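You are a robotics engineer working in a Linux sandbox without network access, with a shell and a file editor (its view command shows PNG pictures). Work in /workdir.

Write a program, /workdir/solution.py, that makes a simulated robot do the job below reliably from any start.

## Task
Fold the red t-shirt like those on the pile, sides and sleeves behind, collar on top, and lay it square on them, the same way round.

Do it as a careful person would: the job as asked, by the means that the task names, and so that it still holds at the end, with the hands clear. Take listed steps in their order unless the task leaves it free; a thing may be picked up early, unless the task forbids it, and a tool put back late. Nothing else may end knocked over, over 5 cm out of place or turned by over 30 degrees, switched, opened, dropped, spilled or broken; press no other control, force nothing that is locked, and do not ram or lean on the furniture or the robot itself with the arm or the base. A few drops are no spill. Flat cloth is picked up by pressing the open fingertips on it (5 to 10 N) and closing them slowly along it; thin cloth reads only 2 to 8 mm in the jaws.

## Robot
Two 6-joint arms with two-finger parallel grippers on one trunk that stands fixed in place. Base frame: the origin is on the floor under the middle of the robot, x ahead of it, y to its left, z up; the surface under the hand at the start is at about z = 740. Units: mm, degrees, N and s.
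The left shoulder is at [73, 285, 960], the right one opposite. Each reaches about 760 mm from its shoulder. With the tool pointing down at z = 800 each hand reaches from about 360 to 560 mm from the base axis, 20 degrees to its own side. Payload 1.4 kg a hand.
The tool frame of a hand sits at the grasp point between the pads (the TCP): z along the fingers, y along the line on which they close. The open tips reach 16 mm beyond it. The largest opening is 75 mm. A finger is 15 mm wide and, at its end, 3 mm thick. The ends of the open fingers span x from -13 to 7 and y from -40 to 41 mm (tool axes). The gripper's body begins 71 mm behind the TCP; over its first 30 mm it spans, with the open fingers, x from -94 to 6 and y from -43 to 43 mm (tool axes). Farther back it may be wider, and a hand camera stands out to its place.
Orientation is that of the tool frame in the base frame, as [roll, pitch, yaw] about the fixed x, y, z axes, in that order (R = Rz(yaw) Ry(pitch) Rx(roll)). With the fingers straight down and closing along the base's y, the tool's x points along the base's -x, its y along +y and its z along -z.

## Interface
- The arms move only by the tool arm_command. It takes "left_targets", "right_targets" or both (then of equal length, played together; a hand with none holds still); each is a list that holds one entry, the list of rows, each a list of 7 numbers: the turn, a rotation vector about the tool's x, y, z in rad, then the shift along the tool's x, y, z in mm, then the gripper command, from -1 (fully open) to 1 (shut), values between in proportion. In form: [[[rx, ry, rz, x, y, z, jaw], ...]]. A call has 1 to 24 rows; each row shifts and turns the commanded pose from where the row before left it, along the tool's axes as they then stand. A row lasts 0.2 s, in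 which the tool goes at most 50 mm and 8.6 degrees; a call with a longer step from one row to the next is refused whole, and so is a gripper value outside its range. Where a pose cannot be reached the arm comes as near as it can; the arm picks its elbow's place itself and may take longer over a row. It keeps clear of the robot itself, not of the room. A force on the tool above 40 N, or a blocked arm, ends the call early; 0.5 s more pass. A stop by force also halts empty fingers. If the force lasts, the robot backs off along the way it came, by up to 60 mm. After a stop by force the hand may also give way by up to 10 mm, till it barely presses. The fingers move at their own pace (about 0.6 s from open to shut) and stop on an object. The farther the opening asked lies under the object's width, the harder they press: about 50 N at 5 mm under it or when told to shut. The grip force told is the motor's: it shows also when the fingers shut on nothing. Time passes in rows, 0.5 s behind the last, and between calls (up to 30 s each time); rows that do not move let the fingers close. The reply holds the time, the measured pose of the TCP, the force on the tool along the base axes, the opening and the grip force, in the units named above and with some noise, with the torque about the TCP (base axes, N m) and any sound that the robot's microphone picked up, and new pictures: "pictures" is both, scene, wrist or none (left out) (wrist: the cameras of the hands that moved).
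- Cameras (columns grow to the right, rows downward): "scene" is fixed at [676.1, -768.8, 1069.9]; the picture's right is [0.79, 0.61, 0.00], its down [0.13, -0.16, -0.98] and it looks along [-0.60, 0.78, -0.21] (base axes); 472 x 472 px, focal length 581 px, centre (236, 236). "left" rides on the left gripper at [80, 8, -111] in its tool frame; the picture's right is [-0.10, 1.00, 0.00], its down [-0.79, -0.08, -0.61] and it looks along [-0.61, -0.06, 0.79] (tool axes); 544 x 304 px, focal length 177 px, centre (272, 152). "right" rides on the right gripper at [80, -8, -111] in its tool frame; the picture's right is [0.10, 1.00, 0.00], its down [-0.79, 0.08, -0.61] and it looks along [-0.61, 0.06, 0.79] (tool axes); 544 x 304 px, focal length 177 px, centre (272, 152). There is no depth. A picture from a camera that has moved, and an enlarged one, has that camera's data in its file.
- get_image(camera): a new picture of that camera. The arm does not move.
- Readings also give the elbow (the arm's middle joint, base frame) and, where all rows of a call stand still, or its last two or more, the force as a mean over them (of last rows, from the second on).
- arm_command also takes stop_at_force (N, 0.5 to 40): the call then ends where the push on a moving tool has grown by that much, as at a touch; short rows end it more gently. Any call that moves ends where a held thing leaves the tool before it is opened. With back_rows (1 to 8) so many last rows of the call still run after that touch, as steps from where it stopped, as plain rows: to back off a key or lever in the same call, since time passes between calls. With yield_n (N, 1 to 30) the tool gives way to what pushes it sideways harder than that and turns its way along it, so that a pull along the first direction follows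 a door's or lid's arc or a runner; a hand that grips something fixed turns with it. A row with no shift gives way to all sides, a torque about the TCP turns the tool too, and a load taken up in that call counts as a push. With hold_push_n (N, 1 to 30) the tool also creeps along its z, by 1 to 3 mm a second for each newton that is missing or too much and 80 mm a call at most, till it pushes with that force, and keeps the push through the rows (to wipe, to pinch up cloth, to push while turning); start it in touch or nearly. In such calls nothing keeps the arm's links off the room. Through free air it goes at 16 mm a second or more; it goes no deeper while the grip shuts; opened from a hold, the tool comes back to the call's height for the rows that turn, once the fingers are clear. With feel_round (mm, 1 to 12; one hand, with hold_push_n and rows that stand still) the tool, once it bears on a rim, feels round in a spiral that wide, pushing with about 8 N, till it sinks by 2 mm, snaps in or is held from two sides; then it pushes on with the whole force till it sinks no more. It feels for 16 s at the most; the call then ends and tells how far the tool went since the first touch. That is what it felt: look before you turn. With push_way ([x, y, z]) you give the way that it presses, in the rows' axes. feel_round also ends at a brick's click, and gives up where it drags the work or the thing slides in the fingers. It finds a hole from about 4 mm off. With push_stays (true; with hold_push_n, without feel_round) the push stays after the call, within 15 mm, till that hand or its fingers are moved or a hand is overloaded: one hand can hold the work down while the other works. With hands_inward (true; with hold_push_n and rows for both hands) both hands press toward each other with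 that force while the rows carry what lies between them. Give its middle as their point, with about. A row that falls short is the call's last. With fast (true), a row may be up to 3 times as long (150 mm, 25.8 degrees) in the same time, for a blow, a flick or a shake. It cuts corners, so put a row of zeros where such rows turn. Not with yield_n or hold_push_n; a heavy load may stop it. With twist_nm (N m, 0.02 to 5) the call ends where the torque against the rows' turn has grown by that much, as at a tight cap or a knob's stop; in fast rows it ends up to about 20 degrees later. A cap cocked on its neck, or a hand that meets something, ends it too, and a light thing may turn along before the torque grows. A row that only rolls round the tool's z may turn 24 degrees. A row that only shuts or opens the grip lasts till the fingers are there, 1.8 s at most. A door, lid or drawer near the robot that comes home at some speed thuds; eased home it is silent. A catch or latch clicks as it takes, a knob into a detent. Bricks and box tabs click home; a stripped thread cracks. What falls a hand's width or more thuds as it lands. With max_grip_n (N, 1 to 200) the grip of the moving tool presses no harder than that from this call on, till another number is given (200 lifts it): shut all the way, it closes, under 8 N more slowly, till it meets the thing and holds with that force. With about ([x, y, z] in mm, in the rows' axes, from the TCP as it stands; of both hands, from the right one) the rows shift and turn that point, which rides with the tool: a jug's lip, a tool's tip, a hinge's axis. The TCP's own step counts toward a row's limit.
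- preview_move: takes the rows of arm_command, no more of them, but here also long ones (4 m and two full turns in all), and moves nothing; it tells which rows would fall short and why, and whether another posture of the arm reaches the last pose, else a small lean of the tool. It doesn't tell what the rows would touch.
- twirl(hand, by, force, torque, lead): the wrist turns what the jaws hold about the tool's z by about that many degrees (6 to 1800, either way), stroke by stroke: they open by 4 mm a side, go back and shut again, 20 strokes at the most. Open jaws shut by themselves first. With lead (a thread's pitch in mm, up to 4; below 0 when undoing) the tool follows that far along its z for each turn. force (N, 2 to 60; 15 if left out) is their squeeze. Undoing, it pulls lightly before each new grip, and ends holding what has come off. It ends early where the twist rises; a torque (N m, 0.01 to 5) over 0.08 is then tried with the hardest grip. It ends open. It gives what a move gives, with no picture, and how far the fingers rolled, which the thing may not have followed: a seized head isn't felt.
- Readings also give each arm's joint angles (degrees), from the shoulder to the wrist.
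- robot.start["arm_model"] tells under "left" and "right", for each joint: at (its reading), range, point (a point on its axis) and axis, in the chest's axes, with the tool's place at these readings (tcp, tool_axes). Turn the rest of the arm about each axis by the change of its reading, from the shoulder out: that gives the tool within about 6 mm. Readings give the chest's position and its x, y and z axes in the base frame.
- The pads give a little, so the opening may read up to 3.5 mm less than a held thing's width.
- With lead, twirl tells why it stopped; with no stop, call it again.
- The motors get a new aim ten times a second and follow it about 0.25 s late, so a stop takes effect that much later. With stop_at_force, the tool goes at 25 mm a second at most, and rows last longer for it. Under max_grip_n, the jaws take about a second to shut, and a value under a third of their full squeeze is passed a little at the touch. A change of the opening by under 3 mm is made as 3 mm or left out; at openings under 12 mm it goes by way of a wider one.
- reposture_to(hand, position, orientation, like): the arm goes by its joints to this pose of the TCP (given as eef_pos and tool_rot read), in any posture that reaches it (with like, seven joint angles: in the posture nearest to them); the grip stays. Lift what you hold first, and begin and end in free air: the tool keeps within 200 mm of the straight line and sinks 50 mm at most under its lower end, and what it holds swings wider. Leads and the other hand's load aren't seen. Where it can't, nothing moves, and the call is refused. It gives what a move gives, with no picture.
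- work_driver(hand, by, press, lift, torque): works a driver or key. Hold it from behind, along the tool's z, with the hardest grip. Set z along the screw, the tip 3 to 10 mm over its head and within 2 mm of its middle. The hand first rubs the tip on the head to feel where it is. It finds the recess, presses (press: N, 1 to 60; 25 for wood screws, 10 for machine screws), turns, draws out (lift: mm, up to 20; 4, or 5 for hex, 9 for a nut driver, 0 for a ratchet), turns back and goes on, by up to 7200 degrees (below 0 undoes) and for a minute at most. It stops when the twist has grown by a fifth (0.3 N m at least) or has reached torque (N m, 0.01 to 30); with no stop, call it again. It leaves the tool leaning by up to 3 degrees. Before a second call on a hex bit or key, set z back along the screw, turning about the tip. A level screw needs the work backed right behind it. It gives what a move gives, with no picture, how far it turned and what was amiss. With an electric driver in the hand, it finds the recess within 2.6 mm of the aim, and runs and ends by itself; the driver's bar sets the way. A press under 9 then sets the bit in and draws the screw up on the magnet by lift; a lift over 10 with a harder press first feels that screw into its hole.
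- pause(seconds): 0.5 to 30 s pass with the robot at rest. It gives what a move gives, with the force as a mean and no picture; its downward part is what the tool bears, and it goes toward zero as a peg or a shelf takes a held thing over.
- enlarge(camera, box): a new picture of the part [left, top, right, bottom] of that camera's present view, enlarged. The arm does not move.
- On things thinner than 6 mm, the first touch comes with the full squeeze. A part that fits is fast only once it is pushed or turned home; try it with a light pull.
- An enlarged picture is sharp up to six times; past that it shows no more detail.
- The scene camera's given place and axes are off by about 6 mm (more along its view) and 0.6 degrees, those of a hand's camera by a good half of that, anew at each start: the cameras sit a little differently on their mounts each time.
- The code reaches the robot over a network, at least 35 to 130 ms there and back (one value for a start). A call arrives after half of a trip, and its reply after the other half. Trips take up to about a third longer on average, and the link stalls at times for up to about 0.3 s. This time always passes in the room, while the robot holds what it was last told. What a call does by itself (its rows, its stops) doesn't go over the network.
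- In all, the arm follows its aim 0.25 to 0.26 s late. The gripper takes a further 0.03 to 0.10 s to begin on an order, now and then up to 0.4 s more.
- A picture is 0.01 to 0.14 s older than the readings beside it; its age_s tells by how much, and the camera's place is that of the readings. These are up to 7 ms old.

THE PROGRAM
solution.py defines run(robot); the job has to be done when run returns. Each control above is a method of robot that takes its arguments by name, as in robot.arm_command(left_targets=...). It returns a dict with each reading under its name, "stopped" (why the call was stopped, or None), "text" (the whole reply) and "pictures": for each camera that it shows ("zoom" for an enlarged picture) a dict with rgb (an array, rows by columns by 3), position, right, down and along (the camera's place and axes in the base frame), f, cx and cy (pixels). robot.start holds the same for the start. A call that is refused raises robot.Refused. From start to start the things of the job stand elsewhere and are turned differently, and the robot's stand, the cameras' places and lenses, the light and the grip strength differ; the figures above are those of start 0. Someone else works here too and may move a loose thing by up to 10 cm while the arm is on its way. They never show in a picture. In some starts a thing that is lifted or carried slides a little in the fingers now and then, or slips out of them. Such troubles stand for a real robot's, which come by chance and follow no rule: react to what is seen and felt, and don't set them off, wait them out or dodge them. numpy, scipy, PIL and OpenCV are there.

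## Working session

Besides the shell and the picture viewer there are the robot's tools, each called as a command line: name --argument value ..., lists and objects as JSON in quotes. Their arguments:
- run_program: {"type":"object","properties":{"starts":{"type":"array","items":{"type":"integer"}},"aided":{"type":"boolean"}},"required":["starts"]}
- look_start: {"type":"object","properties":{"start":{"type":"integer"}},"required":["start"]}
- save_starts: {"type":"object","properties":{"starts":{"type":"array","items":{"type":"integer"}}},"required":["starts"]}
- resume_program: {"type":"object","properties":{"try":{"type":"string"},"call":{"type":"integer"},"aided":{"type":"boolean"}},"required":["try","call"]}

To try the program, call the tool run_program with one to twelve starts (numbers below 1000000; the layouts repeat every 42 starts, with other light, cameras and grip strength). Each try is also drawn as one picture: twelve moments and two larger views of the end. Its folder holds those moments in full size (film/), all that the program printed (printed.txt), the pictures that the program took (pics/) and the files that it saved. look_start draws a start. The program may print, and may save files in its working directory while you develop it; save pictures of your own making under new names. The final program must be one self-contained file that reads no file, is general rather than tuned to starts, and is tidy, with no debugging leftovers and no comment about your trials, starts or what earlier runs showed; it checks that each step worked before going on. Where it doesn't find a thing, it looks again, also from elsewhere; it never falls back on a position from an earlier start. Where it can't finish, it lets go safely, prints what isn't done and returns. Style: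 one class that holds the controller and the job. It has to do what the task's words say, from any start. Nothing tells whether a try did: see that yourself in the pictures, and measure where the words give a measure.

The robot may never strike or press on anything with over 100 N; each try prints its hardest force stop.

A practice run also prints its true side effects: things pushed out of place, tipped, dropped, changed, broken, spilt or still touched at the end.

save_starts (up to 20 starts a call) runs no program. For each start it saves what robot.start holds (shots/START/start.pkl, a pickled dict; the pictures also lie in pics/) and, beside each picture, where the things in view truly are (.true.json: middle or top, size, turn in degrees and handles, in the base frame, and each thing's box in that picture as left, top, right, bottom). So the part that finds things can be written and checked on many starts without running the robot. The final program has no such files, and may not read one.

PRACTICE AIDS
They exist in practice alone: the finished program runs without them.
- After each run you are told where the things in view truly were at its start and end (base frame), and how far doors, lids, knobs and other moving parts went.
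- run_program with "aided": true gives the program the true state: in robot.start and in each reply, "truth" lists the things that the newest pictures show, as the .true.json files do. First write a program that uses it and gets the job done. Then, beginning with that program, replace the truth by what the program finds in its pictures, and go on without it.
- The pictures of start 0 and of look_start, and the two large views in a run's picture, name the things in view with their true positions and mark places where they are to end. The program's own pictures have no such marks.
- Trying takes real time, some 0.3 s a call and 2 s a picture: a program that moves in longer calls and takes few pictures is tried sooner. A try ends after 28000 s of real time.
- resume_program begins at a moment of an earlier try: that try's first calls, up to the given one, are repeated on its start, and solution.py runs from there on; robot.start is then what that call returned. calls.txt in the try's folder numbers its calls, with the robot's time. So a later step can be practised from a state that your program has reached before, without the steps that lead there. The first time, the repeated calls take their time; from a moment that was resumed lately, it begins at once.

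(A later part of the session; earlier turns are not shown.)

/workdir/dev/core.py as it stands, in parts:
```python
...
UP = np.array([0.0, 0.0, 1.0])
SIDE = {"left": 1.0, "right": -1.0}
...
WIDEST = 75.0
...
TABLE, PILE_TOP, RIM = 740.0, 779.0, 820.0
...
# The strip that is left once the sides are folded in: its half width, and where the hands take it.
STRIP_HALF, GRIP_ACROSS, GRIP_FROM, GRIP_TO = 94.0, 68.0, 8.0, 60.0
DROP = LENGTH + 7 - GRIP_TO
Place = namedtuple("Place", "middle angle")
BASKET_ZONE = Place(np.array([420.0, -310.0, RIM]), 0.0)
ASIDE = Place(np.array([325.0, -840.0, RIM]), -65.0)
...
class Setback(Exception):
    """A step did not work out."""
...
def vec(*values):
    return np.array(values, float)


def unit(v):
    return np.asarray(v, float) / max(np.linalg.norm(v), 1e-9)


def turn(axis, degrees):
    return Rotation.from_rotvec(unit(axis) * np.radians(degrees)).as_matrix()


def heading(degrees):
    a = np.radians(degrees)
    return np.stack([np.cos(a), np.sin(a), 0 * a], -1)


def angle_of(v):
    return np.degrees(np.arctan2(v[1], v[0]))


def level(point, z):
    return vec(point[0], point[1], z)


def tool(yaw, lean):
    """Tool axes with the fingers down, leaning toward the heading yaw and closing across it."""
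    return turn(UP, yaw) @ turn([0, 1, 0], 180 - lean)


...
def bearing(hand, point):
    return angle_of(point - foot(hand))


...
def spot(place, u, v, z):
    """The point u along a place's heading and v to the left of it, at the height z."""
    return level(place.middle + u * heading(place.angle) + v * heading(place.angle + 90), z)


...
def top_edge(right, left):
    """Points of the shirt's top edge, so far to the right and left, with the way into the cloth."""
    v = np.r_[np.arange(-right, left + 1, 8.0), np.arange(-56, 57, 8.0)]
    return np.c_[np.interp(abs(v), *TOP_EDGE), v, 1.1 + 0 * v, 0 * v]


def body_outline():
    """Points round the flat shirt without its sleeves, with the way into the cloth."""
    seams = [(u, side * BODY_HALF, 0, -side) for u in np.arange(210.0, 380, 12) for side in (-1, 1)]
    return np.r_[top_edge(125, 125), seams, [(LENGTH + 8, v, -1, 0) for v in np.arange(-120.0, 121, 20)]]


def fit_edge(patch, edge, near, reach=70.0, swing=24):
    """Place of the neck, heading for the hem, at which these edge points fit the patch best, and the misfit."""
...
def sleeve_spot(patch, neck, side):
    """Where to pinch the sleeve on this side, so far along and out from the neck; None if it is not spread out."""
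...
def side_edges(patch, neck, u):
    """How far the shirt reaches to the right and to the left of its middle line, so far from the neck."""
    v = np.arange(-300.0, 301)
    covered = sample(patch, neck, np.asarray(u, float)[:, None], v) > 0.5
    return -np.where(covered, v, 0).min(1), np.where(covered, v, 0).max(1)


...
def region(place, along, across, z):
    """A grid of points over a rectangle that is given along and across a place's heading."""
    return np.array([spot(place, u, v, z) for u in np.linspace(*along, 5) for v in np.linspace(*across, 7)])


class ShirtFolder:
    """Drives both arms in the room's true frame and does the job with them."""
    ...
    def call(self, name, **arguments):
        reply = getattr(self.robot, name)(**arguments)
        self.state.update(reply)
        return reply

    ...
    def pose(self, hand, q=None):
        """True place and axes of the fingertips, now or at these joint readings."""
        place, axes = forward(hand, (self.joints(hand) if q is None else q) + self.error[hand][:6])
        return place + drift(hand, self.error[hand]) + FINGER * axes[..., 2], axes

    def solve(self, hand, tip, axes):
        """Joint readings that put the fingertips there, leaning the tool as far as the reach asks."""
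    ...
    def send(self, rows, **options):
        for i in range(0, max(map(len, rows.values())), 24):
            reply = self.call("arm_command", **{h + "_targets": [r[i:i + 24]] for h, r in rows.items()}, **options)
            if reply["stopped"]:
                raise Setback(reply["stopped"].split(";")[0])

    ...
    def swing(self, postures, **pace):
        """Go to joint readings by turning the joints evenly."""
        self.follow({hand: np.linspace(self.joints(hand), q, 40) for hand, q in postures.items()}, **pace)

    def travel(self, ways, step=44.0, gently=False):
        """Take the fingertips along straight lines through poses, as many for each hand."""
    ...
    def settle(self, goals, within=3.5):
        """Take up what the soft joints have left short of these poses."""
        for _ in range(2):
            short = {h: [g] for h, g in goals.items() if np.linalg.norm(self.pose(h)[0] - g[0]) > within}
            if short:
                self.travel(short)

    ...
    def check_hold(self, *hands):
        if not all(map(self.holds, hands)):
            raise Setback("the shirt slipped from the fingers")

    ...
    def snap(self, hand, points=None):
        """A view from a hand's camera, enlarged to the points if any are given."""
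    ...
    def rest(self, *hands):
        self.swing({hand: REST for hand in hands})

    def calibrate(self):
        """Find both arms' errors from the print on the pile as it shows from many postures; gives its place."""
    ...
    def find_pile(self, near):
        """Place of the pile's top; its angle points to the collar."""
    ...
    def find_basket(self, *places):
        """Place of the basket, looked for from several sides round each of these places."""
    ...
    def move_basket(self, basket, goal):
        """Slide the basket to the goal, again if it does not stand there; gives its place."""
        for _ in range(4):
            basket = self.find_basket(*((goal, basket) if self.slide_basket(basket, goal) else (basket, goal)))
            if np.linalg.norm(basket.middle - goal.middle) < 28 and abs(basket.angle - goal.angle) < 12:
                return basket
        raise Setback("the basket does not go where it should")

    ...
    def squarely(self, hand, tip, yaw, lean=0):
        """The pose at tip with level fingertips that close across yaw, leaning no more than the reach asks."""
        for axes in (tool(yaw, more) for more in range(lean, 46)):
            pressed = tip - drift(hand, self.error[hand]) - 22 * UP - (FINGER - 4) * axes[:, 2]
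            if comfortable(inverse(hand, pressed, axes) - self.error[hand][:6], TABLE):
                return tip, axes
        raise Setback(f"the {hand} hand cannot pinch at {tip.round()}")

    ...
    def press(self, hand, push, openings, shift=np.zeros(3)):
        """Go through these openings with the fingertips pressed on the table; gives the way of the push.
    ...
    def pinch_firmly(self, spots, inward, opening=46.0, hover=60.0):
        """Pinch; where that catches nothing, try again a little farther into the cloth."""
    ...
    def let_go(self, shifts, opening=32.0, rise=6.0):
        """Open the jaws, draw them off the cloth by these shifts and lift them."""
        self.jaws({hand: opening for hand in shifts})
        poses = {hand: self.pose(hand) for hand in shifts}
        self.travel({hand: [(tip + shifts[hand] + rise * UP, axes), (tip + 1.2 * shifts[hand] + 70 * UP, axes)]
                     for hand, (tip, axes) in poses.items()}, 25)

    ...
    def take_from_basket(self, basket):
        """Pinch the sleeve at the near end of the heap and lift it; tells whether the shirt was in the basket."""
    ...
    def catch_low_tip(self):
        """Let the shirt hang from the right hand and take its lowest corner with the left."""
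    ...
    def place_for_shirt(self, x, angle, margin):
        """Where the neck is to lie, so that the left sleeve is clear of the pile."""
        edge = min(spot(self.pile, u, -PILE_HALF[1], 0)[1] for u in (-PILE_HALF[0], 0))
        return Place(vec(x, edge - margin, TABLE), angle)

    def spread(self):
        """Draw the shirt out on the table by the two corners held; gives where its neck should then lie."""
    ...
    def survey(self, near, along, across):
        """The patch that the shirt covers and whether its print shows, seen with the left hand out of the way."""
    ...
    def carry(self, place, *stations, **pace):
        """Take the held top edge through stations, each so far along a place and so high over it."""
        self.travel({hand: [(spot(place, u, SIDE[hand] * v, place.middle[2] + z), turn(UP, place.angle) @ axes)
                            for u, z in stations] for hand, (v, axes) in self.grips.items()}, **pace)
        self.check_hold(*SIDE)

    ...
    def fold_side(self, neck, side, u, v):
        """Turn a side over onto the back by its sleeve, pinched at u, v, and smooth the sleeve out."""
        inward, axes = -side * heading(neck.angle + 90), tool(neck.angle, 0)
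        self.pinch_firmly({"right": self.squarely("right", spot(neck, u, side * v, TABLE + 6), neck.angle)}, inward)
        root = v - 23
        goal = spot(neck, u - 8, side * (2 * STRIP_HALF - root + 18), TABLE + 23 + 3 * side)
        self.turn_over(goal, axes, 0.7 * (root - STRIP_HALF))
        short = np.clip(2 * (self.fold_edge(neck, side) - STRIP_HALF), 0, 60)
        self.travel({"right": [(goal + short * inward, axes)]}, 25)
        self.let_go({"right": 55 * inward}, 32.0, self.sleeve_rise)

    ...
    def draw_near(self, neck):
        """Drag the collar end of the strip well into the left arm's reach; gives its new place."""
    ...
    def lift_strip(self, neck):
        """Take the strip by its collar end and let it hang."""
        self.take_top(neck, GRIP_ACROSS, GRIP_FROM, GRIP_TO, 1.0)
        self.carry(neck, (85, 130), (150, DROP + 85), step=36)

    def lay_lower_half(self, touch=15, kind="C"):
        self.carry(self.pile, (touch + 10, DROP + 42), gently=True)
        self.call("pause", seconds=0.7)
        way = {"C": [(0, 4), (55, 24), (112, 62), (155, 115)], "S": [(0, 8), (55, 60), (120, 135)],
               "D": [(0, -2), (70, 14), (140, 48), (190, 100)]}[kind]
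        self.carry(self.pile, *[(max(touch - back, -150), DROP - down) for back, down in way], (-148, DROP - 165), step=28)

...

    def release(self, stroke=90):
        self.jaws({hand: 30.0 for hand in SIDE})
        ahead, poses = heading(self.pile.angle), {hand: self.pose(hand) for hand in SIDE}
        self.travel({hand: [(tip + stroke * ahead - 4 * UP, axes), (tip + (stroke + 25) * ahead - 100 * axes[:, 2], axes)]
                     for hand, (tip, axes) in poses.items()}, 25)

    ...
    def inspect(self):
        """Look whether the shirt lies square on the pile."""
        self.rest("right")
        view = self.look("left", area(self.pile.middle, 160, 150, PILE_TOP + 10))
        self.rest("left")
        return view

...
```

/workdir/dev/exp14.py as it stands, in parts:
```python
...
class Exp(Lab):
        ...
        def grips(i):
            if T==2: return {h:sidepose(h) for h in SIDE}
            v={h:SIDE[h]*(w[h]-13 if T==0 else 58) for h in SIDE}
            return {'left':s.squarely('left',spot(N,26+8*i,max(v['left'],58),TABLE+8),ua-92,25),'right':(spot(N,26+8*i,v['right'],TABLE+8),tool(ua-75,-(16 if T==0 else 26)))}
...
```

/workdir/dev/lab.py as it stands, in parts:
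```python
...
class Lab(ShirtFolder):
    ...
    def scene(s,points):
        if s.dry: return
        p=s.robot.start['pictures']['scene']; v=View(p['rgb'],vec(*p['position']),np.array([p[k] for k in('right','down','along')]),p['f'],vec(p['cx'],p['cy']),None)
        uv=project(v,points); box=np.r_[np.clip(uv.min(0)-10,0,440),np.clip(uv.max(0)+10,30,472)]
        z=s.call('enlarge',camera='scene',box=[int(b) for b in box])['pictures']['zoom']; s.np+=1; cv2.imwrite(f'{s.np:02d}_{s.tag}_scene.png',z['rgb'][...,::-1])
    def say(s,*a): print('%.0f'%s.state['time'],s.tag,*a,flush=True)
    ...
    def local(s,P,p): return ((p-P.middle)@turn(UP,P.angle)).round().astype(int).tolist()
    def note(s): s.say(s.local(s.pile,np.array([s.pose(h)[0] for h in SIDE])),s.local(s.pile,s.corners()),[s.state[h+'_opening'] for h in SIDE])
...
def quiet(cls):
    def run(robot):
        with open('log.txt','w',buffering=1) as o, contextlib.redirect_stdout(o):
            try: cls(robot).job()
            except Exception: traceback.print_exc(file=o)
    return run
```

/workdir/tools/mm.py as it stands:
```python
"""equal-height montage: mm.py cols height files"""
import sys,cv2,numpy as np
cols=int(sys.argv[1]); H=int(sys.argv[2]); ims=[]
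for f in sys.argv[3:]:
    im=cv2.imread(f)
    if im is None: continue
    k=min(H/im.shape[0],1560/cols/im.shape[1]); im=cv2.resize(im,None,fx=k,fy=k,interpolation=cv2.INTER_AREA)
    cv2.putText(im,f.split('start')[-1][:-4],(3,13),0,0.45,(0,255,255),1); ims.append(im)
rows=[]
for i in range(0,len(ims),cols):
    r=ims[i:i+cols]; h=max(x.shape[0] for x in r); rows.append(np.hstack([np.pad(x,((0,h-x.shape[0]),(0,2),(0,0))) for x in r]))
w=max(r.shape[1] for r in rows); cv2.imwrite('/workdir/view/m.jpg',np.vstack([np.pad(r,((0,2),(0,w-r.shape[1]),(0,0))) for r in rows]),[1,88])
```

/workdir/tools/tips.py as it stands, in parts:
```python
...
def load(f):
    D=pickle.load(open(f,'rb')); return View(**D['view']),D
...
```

```bash
cd /workdir; cat tools/f.py | head -60; cat dev/fake.py | head -80; grep -E "pile|first" runs/023_start1{70,79,73,80}/log.txt | cut -c1-120
```

```text
import sys; sys.path.insert(0,'/workdir/dev')
from dry import *
FAIL=os.environ.get('FAIL','')
class D(solution.Exp):
    fails=0
    def snap(s,h,points=None): return None
    def survey(s,N,U,V):
        s.jaw={h:0. for h in SIDE}; s.swing({"left": s.solve("left", vec(380, 70, 1000), tool(-70, 25))}); s.look('right',region(N,U,V,TABLE))
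        h=[(0,0),(-3,25),(-13,51),(33,132),(92,238),(185,198),(169,162),(418,152)] if s.tag in('first','flat','regrip') else [(0,0),(-3,25),(-13,51),(8,88),(410,95)]
        pts=h+[(u,-v) for u,v in h[::-1]]
        if s.tag=='regrip': pts=[(0,0),(-13,51),(92,238),(185,198),(420,110),(110,-200),(33,-132),(-13,-51)]; N=Place(vec(297,-400,740),35)
        return filled(np.int32([spot(N,u,v,0)[:2]-CHART_ORIGIN for u,v in pts]),CHART_SIZE[::-1]),False
    def check_hold(s,*h):
        if s.tag==FAIL and s.fails<2: s.fails+=1; raise Setback('test')
    def calibrate(s):
        s.jaw={h:0. for h in SIDE}; s.rest(*SIDE); return np.array(s.things['pile']['centre'])-[52,0,0]
    def find_pile(s,n): s.look('left',area(n,150,150,780)); P=s.things['pile']; return Place(level(P['centre'],PILE_TOP),P['yaw']+90)
    def find_basket(s,n,*a):
        s.look('right',area(n.middle,150,130,790)); B=s.things['basket']; return Place(level(B['centre'],RIM),(B['yaw']+90)%180-90) if n is BASKET_ZONE else n
    def take_from_basket(s,b):
        old=core.chart; rgb=np.zeros(CHART_SIZE[::-1]+(3,),np.uint8); cv2.fillPoly(rgb,[np.int32([spot(b,u,v,0)[:2]-CHART_ORIGIN for u,v in((-89,-53),(60,-60),(60,60),(-40,60))])],(200,50,50))
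        core.chart=lambda *a:(rgb,None); r=super().take_from_basket(b); core.chart=old; return r
    def inspect(s): s.rest('right'); s.look("left", area(s.pile.middle, 160, 150, PILE_TOP + 10)); s.rest('left')
    def sight_low_tip(s,b=None):
        p,R=s.pose('left'); e=p+R@vec(80,0,-127); s.things['shirt']['own_corners'][0]=[410,-170,950]; return e,unit(vec(410,-170,950)-e)
import traceback
for n in map(int,sys.argv[1:]):
    os.makedirs(f'/tmp/fk/start{n}',exist_ok=True); os.chdir(f'/tmp/fk/start{n}'); f=Fake(n); j=f.job=D(f); print('=====',n,j.things['pile']['centre'],j.things['pile']['yaw']+90,end=' ')
    try: j.job()
    except Exception: print('Error',j.tag,traceback.format_exc()[-350:].replace('\n',' '))
    print('===== t',round(f.st['time']))
"""kinematic stand-in, to check that a program's moves are reachable and rows legal"""
import sys,os; sys.path.insert(0,'/workdir/dev')
from base import *
import json
class Fake:
    class Refused(Exception): pass
    def __init__(s,n):
        s.start=pickle.load(open(f'/workdir/shots/{n%42}/start.pkl','rb')); T={}
        for c in ['left','right']:
            for t in json.load(open(f'/workdir/shots/{n%42}/pics/000_{c}.true.json'))['things']: T[(t['name'],tuple(t['centre']))]=t
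        s.start['truth']=list(T.values()); s.st=dict(s.start); s.hook=None; s.verbose=True
    def arm_command(s,left_targets=None,right_targets=None,**kw):
        k=3 if kw.get('fast') else 1; n=0
        for h,t in (('left',left_targets),('right',right_targets)):
            if t is None: continue
            assert len(t[0])<=24; n=len(t[0])
            p=np.array(s.st[h+'_eef_pos'],float); R=Rot.from_euler('xyz',s.st[h+'_tool_rot'],degrees=True).as_matrix(); worst=99
            for r in t[0]:
                r=np.array(r); assert np.linalg.norm(r[3:6])<=50*k and np.degrees(np.linalg.norm(r[:3]))<=8.6*k and abs(r[6])<=1,r
                p=p+R@r[3:6]; R=R@Rot.from_rotvec(r[:3]).as_matrix(); worst=min(worst,margin(h,p,R))
            if worst<1: print('FAKE margin',h,worst,p,ik(h,p,R))
            s.st[h+'_eef_pos']=p.round(1).tolist(); s.st[h+'_tool_rot']=Rot.from_matrix(R).as_euler('xyz',degrees=True).round(2).tolist()
            s.st[h+'_opening']=max(4,(1-r[6])*37.5); q=ik(h,p,R)
            if q is not None: s.st[h+'_joint angles']=np.insert(q,2,0).tolist()
        s.st['time']+=0.2*n+0.6
        if s.hook: s.hook(s)
        return dict(s.st,stopped=None)
    def get_image(s,camera): return dict(s.st,stopped=None)
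    def enlarge(s,camera,box): return dict(s.st,stopped=None,pictures={'zoom':s.start['pictures'][camera]})
    def pause(s,seconds): s.st['time']+=seconds; return dict(s.st,stopped=None)
runs/023_start170/log.txt:71 pile [371.    4.5 779. ] 0 [-2, 2, -8] -1.0
runs/023_start170/log.txt:157 first neck [1, 12] 32.3 misfit 0.31 [[431, 108, 4], [147, 105, 20], [117, -207, 3], [103, 
runs/023_start179/log.txt:72 pile [361.7 -46.  779. ] 3 [-1, 1, -8] 0.5
runs/023_start179/log.txt:150 first neck [-1, -9] 34.0 misfit 0.28 [[426, 126, 2], [152, 103, 27], [100, -196, 4], [103,
runs/023_start173/log.txt:73 pile [355.8 -30.9 779. ] 11 [3, 3, -8] -0.8
runs/023_start173/log.txt:154 first neck [-6, -1] 34.1 misfit 0.44 [[423, 118, 2], [145, 103, 18], [120, -207, 9], [102,
runs/023_start180/log.txt:74 pile [344.6  16.1 779. ] -1 [-2, 2, -8] 0.2
runs/023_start180/log.txt:155 first neck [2, 3] 35.2 misfit 0.29 [[426, 94, 2], [151, 105, 18], [117, -201, 3], [106, 24
```

```bash
cd /workdir; cat > /tmp/lean.py <<'E'
import sys,pickle,glob; sys.path[:0]=['/workdir/dev','/workdir/tools']
from core import *
np.set_printoptions(precision=0,suppress=True,linewidth=200)
for st in (170,180,173,176,179):
    d=pickle.load(open(sorted(glob.glob(f'/workdir/runs/023_start{st}/*_first.pkl'))[0],'rb')); d2=pickle.load(open(sorted(glob.glob(f'/workdir/runs/023_start{st}/*_flat.pkl'))[0],'rb'))
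    s=ShirtFolder.__new__(ShirtFolder); s.error=d['error']; s.pile=Place(*d['pile']); neck=Place(*d2['N']); goal=s.place_for_shirt(264,20,268)
    tips={h:spot(neck,60,sd*132,750+2*sd) for h,sd in SIDE.items()}
    sp={'left':s.squarely('left',tips['left'],bearing('left',tips['left']),30),'right':s.squarely('right',tips['right'],neck.angle-65,-14)}
    print(st,neck.middle,round(neck.angle),goal.middle)
    for h in SIDE:
        g=turn(UP,-neck.angle)@sp[h][1]; out=[]
        for P,u,z in((neck,60,12),(neck,105,130),(neck,190,400),(goal,414,372),(goal,408,322),(goal,215,172),(goal,67,70),(goal,68,14)):
            a=turn(UP,P.angle)@g; q=s.solve(h,spot(P,u,SIDE[h]*136,740+z),a); b=s.pose(h,q)[1]
            out.append(np.degrees(Rotation.from_matrix(b@a.T).as_rotvec())@turn(UP,P.angle))
        print('  ',h,'lean',np.degrees(np.arccos(-g[2,2])).round(),'closing',angle_of(g[:,1]).round(),*out)
E
python3 /tmp/lean.py
```

```text
170 [ 280. -353.  740.] 32 [ 264. -358.  740.]
   left lean 30.0 closing -11.0 [ 0. -0. -0.] [-0. -0. -0.] [-25.  -1.   0.] [-41. -28.  -0.] [-36. -24.   0.] [-4. -1.  0.] [ 0.  0. -0.] [0. 0. 0.]
   right lean 14.0 closing 25.0 [-0. -0. -0.] [-4. -3. -0.] [-36. -43.  -0.] [-32. -72.   0.] [-29. -66.   0.] [-11. -16.  -0.] [ 0.  0. -0.] [ 0. -0.  0.]
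180 [ 286. -360.  740.] 35 [ 264. -346.  740.]
   left lean 30.0 closing -14.0 [-0.  0.  0.] [0. 0. 0.] [-27.   0.  -0.] [-44. -31.   0.] [-39. -27.  -0.] [-6. -2.  0.] [ 0. -0.  0.] [0. 0. 0.]
   right lean 14.0 closing 25.0 [ 0.  0. -0.] [-2. -2. -0.] [-39. -42.   0.] [-30. -71.  -0.] [-27. -63.  -0.] [ -9. -13.   0.] [ 0. -0.  0.] [ 0.  0. -0.]
173 [ 282. -396.  740.] 34 [ 264. -414.  740.]
   left lean 30.0 closing -14.0 [0. 0. 0.] [ 0. -0. -0.] [-33.   1.   0.] [-55. -33.   0.] [-48. -28.  -0.] [-17.  -5.  -0.] [-3. -0.  0.] [-2. -0.  0.]
   right lean 14.0 closing 25.0 [-0. -0. -0.] [-3. -2. -0.] [-41. -39.   0.] [-38. -69.  -0.] [-35. -62.   0.] [-14. -17.  -0.] [-0. -0.  0.] [0. 0. 0.]
176 [ 285. -380.  740.] 32 [ 264. -401.  740.]
   left lean 30.0 closing -11.0 [ 0. -0. -0.] [ 0.  0. -0.] [-30.  -1.  -0.] [-49. -30.  -0.] [-43. -26.  -0.] [-12.  -3.   0.] [0. 0. 0.] [-0.  0. -0.]
   right lean 14.0 closing 25.0 [-0. -0.  0.] [-1. -1. -0.] [-39. -41.  -0.] [-36. -68.   0.] [-33. -62.   0.] [-12. -15.  -0.] [0. 0. 0.] [0. 0. 0.]
179 [ 290. -399.  740.] 34 [ 264. -413.  740.]
   left lean 30.0 closing -14.0 [-0.  0. -0.] [ 0. -0. -0.] [-31.   1.  -0.] [-50. -30.   0.] [-43. -25.  -0.] [-12.  -3.   0.] [ 0. -0. -0.] [-0. -0. -0.]
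   right lean 14.0 closing 25.0 [-0. -0. -0.] [-7. -5. -0.] [-43. -40.  -0.] [-39. -70.   0.] [-36. -64.   0.] [-15. -18.   0.] [-0. -0. -0.] [-0. -0. -0.]
```

```bash
cd /workdir; ls runs/023_start179/film; for d in runs/02[23]_start*; do echo -n "$d: "; python3 - $d <<'E'
import sys,re,os
d=sys.argv[1]; L=open(d+'/log.txt').read().split('\n')
w=[]
for i,l in enumerate(L):
    if 'shake pinch r' in l: w.append((int(l.split()[0]),int(L[i+1].split()[0]) if L[i+1][:1].isdigit() else 0))
print(w,[f for f in sorted(os.listdir(d+'/film')) if any(a<float((re.findall(r'(\d+\.?\d*)s',f) or [0])[0])<b for a,b in w)])
E
done
```

```text
00_0s.png
01_25s.png
02_41s.png
03_70s.png
04_96s.png
05_125s.png
06_150s.png
07_190s.png
08_246s.png
09_305s.png
10_360s.png
11_447s.png
runs/022_start157: [(176, 190)] []
runs/022_start158: [(166, 180)] ['07_172s.png']
runs/022_start159: [(182, 194)] []
runs/022_start160: [] []
runs/022_start161: [(169, 183)] []
runs/022_start162: [(174, 187)] ['10_185s.png']
runs/022_start163: [(170, 185)] ['07_177s.png']
runs/022_start164: [(172, 186)] ['07_178s.png']
runs/022_start165: [(167, 180)] ['07_174s.png']
runs/022_start166: [(167, 182)] ['07_174s.png']
runs/022_start167: [(173, 186)] []
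runs/022_start168: [(166, 180)] []
runs/023_start169: [(168, 183)] ['07_178s.png']
runs/023_start170: [(172, 186)] []
runs/023_start171: [(188, 203), (227, 242)] []
runs/023_start172: [(169, 184)] ['07_176s.png']
runs/023_start173: [(170, 185), (214, 230)] []
runs/023_start174: [(176, 192)] []
runs/023_start175: [(171, 185)] ['07_177s.png']
runs/023_start176: [(179, 193), (224, 239)] ['08_180s.png']
runs/023_start177: [(175, 190)] ['07_182s.png']
runs/023_start178: [(176, 191)] []
runs/023_start179: [(168, 183), (208, 223)] []
runs/023_start180: [(169, 184)] ['07_176s.png']
```

```bash
cd /workdir; python3 tools/mm.py 3 470 runs/022_start158/film/07* runs/022_start163/film/07* runs/022_start164/film/07* runs/022_start165/film/07* runs/022_start166/film/07* runs/023_start169/film/07* runs/023_start172/film/07* runs/023_start175/film/07* runs/023_start177/film/07*
```

```text
(no output)
```

View /workdir/view/m.jpg

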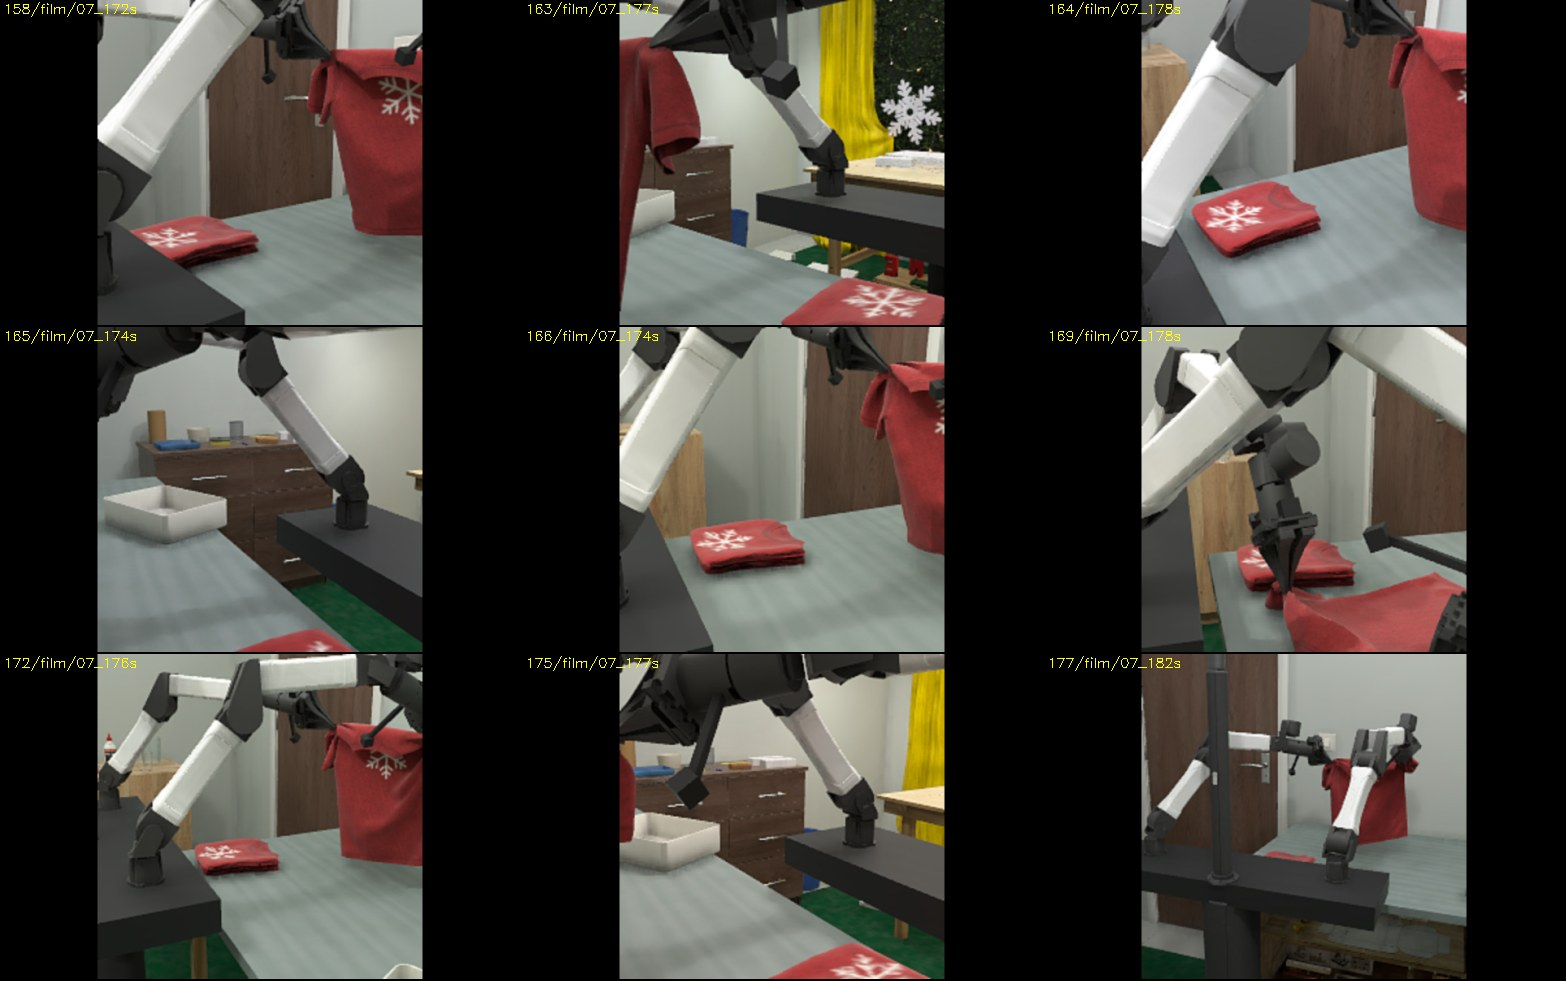

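```bash
cd /workdir; python3 - <<'E'
import json
o=[]
for n in range(42):
    for c in ('left','right'):
        T=[t for t in json.load(open(f'shots/{n}/pics/000_{c}.true.json'))['things'] if t['centre'][2]>765 and 'red t-shirt'!=t['name'] and 'basket' not in t['name']]
        if T: t=max(T,key=lambda t:t['centre'][2]); o.append((round(t['centre'][1]),n,round(t['centre'][0]),round(t['yaw']+90))); break
print(sorted(o))
E
python3 - <<'E'
import re
p='/workdir/dev/core.py'; s=open(p).read()
s=s.replace('STRIP_HALF, GRIP_ACROSS, GRIP_FROM, GRIP_TO = 94.0,','STRIP_HALF, GRIP_ACROSS, GRIP_FROM, GRIP_TO = 93.0,')
s=s.replace('self.let_go({"right": 55 * inward}, 32.0, self.sleeve_rise)','self.let_go({"right": 55 * inward}, 32.0, -6.0)')
a=s.index('    def lay_lower_half'); b=s.index('    def release(')
s=s[:a]+'''    def twist_grips(self, angle):
        """Turn the outer ends of both grips toward the hem by this angle."""
        self.grips = {hand: (v, turn(UP, -SIDE[hand] * angle) @ axes) for hand, (v, axes) in self.grips.items()}

    def lay_lower_half(self):
        """Lay the hanging strip's hem on the pile and its lower half toward the robot; twisting keeps its sides shut."""
        self.twist_grips(22)
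        self.carry(self.pile, (25, DROP + 42), gently=True)
        self.call("pause", seconds=0.7)
        self.carry(self.pile, *[(u, DROP - z) for u, z in ((15, 4), (-40, 24), (-97, 62), (-140, 115), (-148, 165))], step=28)
        self.twist_grips(-22)

    def lay_upper_half(self):
        self.carry(self.pile, (-140, 168), (-55, 140), (13, 85), (44, 48), (40, 30), step=28)

'''+s[b:]
open(p,'w').write(s)
E
cat > dev/exp24.py <<'E'
import sys; sys.path.insert(0,'/workdir/dev')
from lab import *
PLAN=dict(zip(STARTS_,'zPab zWbc zPca zWac zPbaW zWcbP aWbc bPca cWab aPcbW bWacP cPba'.split()))
PATH={'z':((67,70,0),(77,20,0),(68,14,0)),'a':((67,70,0),(77,20,0),(68,14,0)),'b':((92,95,22),(138,25,-15),(68,16,0)),'c':((80,85,0),(112,22,0),(68,15,0))}
class Exp(Lab):
    def job(s):
        s.plan=PLAN[s.no]; s.say(s.plan); s.first=True
        s.pile=s.find_pile(s.calibrate()+vec(50,0,0)); s.rest('left'); home=s.find_basket(BASKET_ZONE); basket=s.move_basket(home,ASIDE)
        s.take_from_basket(basket); s.catch_low_tip(); neck=s.spread(); s.tag='first'
        patch,up=s.survey(neck,(-30,220),(-220,220)); neck,m=core.fit_edge(patch,top_edge(110,238),neck); goal=s.place_for_shirt(264,20,268)
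        if m>1.1: raise Setback('shoulders')
        todo=list(s.plan); extra=1
        while todo:
            k=s.kind=todo.pop(0)
            if k in 'PW': near=s.pull(neck,k); s.tag='flat'
            else: s.shake_out(neck,goal); near=goal
            patch,_=s.survey(near,(-30,420),(-230,230)); neck,m=core.fit_edge(patch,body_outline(),near); c=core.fit_edge(patch,top_edge(66,66),neck,15,6)[1]; s.say('collar %.2f'%c,'KIND',k,[sleeve_spot(patch,neck,d) for d in(-1,1)])
            if (m>1.5 or c>.4) and k not in 'PW' and extra and (not todo or todo[0] not in 'PW'): todo.insert(0,'PW'[s.no%2]); extra=0
        for side in (-1,1): s.fold_side(neck,side,*(sleeve_spot(patch,neck,side) or (105,175)))
        neck=s.draw_near(s.find_strip(neck,420)); s.lift_strip(neck); s.lay_lower_half(); s.note(); s.lay_upper_half(); s.release(); s.inspect()
    def pull(s,neck,k):
        s.tag='pull'; tip=spot(neck,378,0,TABLE+6); pose=s.squarely('right',tip,bearing('right',tip)); shift=62*heading(neck.angle-22); h='right'
        if k=='P':
            s.pinch_firmly({h:pose},-heading(neck.angle),34.); s.travel({h:[(level(tip+shift,TABLE+14),s.pose(h)[1])]},15); s.slide_open([h],np.zeros(3))
        else:
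            s.jaw[h]=70.; s.swing({h:s.solve(h,tip+60*UP,pose[1])}); near=(tip+12*UP,pose[1]); s.travel({h:[near]}); s.settle({h:near}); p0,axes=s.pose(h)
            way=unit(-UP-.5*level(axes[:,2],0)); steps=np.array([0*shift]*5+[shift/8]*8+[0*shift])@axes
            s.call('arm_command',hold_push_n=5.,push_way=(way@axes).tolist(),right_targets=[np.c_[0*steps,steps,np.full(len(steps),1-140/WIDEST)].tolist()])
            s.say('wiped',s.local(Place(p0,neck.angle),s.pose(h)[0]),s.state['right_contact_force']); s.travel({h:[(s.pose(h)[0]+70*UP-20*level(axes[:,2],0),axes)]},25)
        return Place(neck.middle+.7*shift,neck.angle-2)
    def slide_open(s,hands,shift):
        rows={}
        for h in hands:
            tip,axes=s.pose(h); down=(TABLE-3+4*SIDE[h]-tip[2])/3*UP; steps=np.array([down]*3+[0*down]+[shift/6]*6)@axes
            rows[h]=np.c_[0*steps,steps,1-2*np.interp(range(10),[3,9],[0,60])/WIDEST].tolist(); s.jaw[h]=60.
        s.send(rows); s.say('opened',[(int(s.pose(h)[0][2]),s.state[h+'_contact_force']) for h in hands])
        s.travel({h:[(s.pose(h)[0]+80*UP,s.pose(h)[1])] for h in hands},25)
    def carry3(s,place,*st,**pace):
        s.travel({h:[(spot(place,u,SIDE[h]*v+dv,place.middle[2]+z),turn(UP,place.angle)@a) for u,z,dv in st] for h,(v,a) in s.grips.items()},**pace); s.check_hold(*SIDE)
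    def shots(s,goal):
        if s.first and not s.dry: s.tag='land'; s.snap('left'); s.snap('right'); s.scene(region(goal,(-30,120),(-240,240),780)); s.tag='shake'
    def shake_out(s,neck,goal):
        k=s.kind; tips={h:spot(neck,60,d*132,TABLE+10+2*d) for h,d in SIDE.items()}; b=bearing('left',tips['left'])
        spots={'left':s.squarely('left',tips['left'],b,45 if k in 'ab' else 30),'right':s.squarely('right',tips['right'],neck.angle-65,-14)}
        s.pinch_firmly(spots,heading(neck.angle),46.)
        s.grips={h:(136.,turn(UP,-neck.angle)@a) for h,(_,a) in spots.items()}; s.grips['left']=(136.,tool(b-neck.angle,25 if k in 'ab' else 30))
        s.carry(neck,(105,130),(190,400),step=36); s.carry(goal,(414,372),gently=True); w=PATH[k]
        s.carry3(goal,(408,322,0),(215,172+(w[0][1]-70)*.6,w[0][2]/2),w[0],step=33); s.shots(goal)
        s.carry3(goal,*w[1:],step=18); s.shots(goal); s.first=False
        if k=='z':
            for h in SIDE: s.press(h,4.0,np.interp(range(11),[3,9],[0,60]),-22*heading(goal.angle))
            s.travel({h:[(s.pose(h)[0]+75*UP,s.pose(h)[1])] for h in SIDE},25)
        else: s.slide_open(SIDE,-22*heading(goal.angle))
    def find_strip(s,near,length):
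        patch,_=s.survey(near,(-30,length),(-130,150)); neck,m=core.fit_edge(patch,top_edge(66,66),near); r,l=side_edges(patch,neck,[40,60,80]); mid=(l-r)/2
        return Place(spot(neck,0,mid.mean(),TABLE),neck.angle)
run=quiet(Exp)
E
```

```text
[(-70, 21, 364, 6), (-64, 22, 343, 5), (-51, 16, 359, 5), (-45, 11, 359, 2), (-44, 8, 346, -3), (-44, 14, 362, -6), (-43, 35, 364, 7), (-36, 30, 362, 7), (-35, 5, 357, 12), (-31, 9, 349, -2), (-30, 6, 358, 1), (-29, 15, 360, -6), (-28, 33, 349, 4), (-27, 24, 356, -3), (-21, 3, 360, 9), (-21, 17, 368, 4), (-21, 38, 347, 6), (-20, 28, 350, -2), (-18, 39, 347, 4), (-17, 1, 361, 0), (-16, 29, 372, 4), (-16, 31, 354, -5), (-13, 4, 355, -6), (-13, 26, 361, 3), (-12, 37, 357, 9), (-10, 25, 359, 6), (-9, 0, 362, -4), (-9, 34, 358, -3), (-8, 23, 347, -2), (-8, 27, 357, -10), (-7, 7, 348, 5), (-7, 10, 354, -6), (-3, 13, 369, 1), (0, 36, 361, -1), (2, 20, 338, 0), (2, 32, 347, 5), (2, 40, 352, -3), (3, 18, 346, 2), (4, 41, 350, -2), (5, 2, 368, 1), (11, 12, 340, -1), (11, 19, 359, 1)]
```

```bash
cd /workdir; sed -i 's/STARTS_/(189,184,221,218,182,215,190,203,198,219,216,183)/' dev/exp24.py; cp dev/exp24.py solution.py; timeout 560 python3 -W ignore tools/f.py 189 184 190 203 183 | grep -oE "===== .{0,48}|FAKE.*|Error.*|Not done.*|Beginning.*|SHORT.*"
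```

```text
===== 189 [364.0, -70.0, 771.0] 6.0 0 cal zPab
FAKE pull {'right table': -3}
FAKE shake {'left pile': -7}
FAKE shake {'left pile': -7}
FAKE shake {'right table': -1}
FAKE shake {'right table': -1}
===== t 297
===== 184 [359.0, -51.0, 771.0] 5.0 0 cal zWbc
FAKE pull {'right limit': -12}
FAKE pull {'right limit': -12}
FAKE pull {'right limit': -12}
FAKE pull {'right limit': -12}
SHORT a hand falls short of its aim time: 0.0
Error pull 473, in travel     self.follow(tracks, step, gently)     ~~~~~~~~~~~^^^^^^^^^^^^^^^^^^^^^^   File "/workdir/dev/lab.py", line 61, in follow     try: super().follow(*a,**k)          ~~~~~~~~~~~~~~^^^^^^^^   File "/workdir/dev/core.py", line 457, in follow     raise Setback("a hand falls short of its aim") core.Setback: a hand falls short of its aim 
===== t 123
===== 190 [343.0, -64.0, 771.0] 5.0 0 cal aWbc
FAKE shake {'right table': -1}
FAKE pull {'right limit': -12}
FAKE pull {'right limit': -12}
FAKE pull {'right limit': -12}
FAKE pull {'right limit': -12}
SHORT a hand falls short of its aim time: 0.0
Error pull 473, in travel     self.follow(tracks, step, gently)     ~~~~~~~~~~~^^^^^^^^^^^^^^^^^^^^^^   File "/workdir/dev/lab.py", line 61, in follow     try: super().follow(*a,**k)          ~~~~~~~~~~~~~~^^^^^^^^   File "/workdir/dev/core.py", line 457, in follow     raise Setback("a hand falls short of its aim") core.Setback: a hand falls short of its aim 
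===== t 119
===== 203 [364.0, -43.0, 771.0] 7.0 0 cal bPca
FAKE shake {'right table': -1}
FAKE pull {'right table': -3}
FAKE shake {'right table': -1}
FAKE shake {'right table': -1}
===== t 299
===== 183 [360.0, -29.0, 771.0] -6.0 0 cal cPba
FAKE shake {'right table': -1}
FAKE pull {'right table': -3}
FAKE shake {'left pile': -6}
FAKE shake {'left pile': -6}
FAKE shake {'right table': -1}
FAKE shake {'left pile': -1}
FAKE shake {'left pile': -1}
FAKE shake {'right table': -1}
===== t 277
```

```bash
cd /workdir; python3 - <<'E'
p='/workdir/dev/exp24.py'; s=open(p).read()
s=s.replace("pose=s.squarely('right',tip,bearing('right',tip)); shift=62*heading(neck.angle-22); h='right'","shift=62*heading(neck.angle-22); h='right'; pose=(tip,s.squarely(h,tip+shift,bearing(h,tip))[1]); s.say('lean %.0f'%np.degrees(np.arccos(-pose[1][2,2])))")
s=s.replace("tip=spot(neck,378,0","tip=spot(neck,365,0").replace("45 if k in 'ab'","38 if k in 'ab'").replace("25 if k in 'ab'","20 if k in 'ab'")
open(p,'w').write(s)
E
cp dev/exp24.py solution.py; timeout 560 python3 -W ignore tools/f.py 189 184 221 218 182 215 190 203 198 219 216 183 | grep -oE "===== .{0,48}|FAKE.*|Error.*|Not done.*|Beginning.*|SHORT.*|lean.*" | uniq
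```

```text
===== 189 [364.0, -70.0, 771.0] 6.0 0 cal zPab
lean 28
FAKE pull {'right table': -3}
FAKE shake {'right table': -1}
===== t 297
===== 184 [359.0, -51.0, 771.0] 5.0 0 cal zWbc
lean 28
FAKE shake {'right table': -1}
===== t 281
===== 221 [359.0, -45.0, 771.0] 2.0 0 cal zPca
lean 28
FAKE pull {'right table': -3}
FAKE shake {'right table': -1}
===== t 284
===== 218 [346.0, -44.0, 771.0] -3.0 0 cal zWac
lean 28
FAKE shake {'right table': -1}
===== t 274
===== 182 [362.0, -44.0, 771.0] -6.0 0 cal zPbaW
lean 28
FAKE pull {'right table': -3}
FAKE shake {'right table': -1}
lean 28
===== t 312
===== 215 [357.0, -35.0, 771.0] 12.0 0 cal zWcbP
lean 28
FAKE shake {'right table': -1}
lean 28
FAKE pull {'right table': -3}
===== t 296
===== 190 [343.0, -64.0, 771.0] 5.0 0 cal aWbc
FAKE shake {'right table': -1}
lean 28
FAKE shake {'right table': -1}
===== t 269
===== 203 [364.0, -43.0, 771.0] 7.0 0 cal bPca
FAKE shake {'right table': -1}
lean 28
FAKE pull {'right table': -3}
FAKE shake {'right table': -1}
===== t 299
===== 198 [362.0, -36.0, 771.0] 7.0 0 cal cWab
FAKE shake {'right table': -1}
lean 28
FAKE shake {'right table': -1}
===== t 270
===== 219 [349.0, -31.0, 771.0] -2.0 0 cal aPcbW
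FAKE shake {'right table': -1}
lean 28
FAKE pull {'right table': -3}
FAKE shake {'right table': -1}
lean 28
===== t 293
===== 216 [358.0, -30.0, 771.0] 1.0 0 cal bWacP
FAKE shake {'right table': -1}
lean 28
FAKE shake {'right table': -1}
lean 28
FAKE pull {'right table': -3}
===== t 303
===== 183 [360.0, -29.0, 771.0] -6.0 0 cal cPba
FAKE shake {'right table': -1}
lean 28
FAKE pull {'right table': -3}
FAKE shake {'right table': -1}
===== t 277
```

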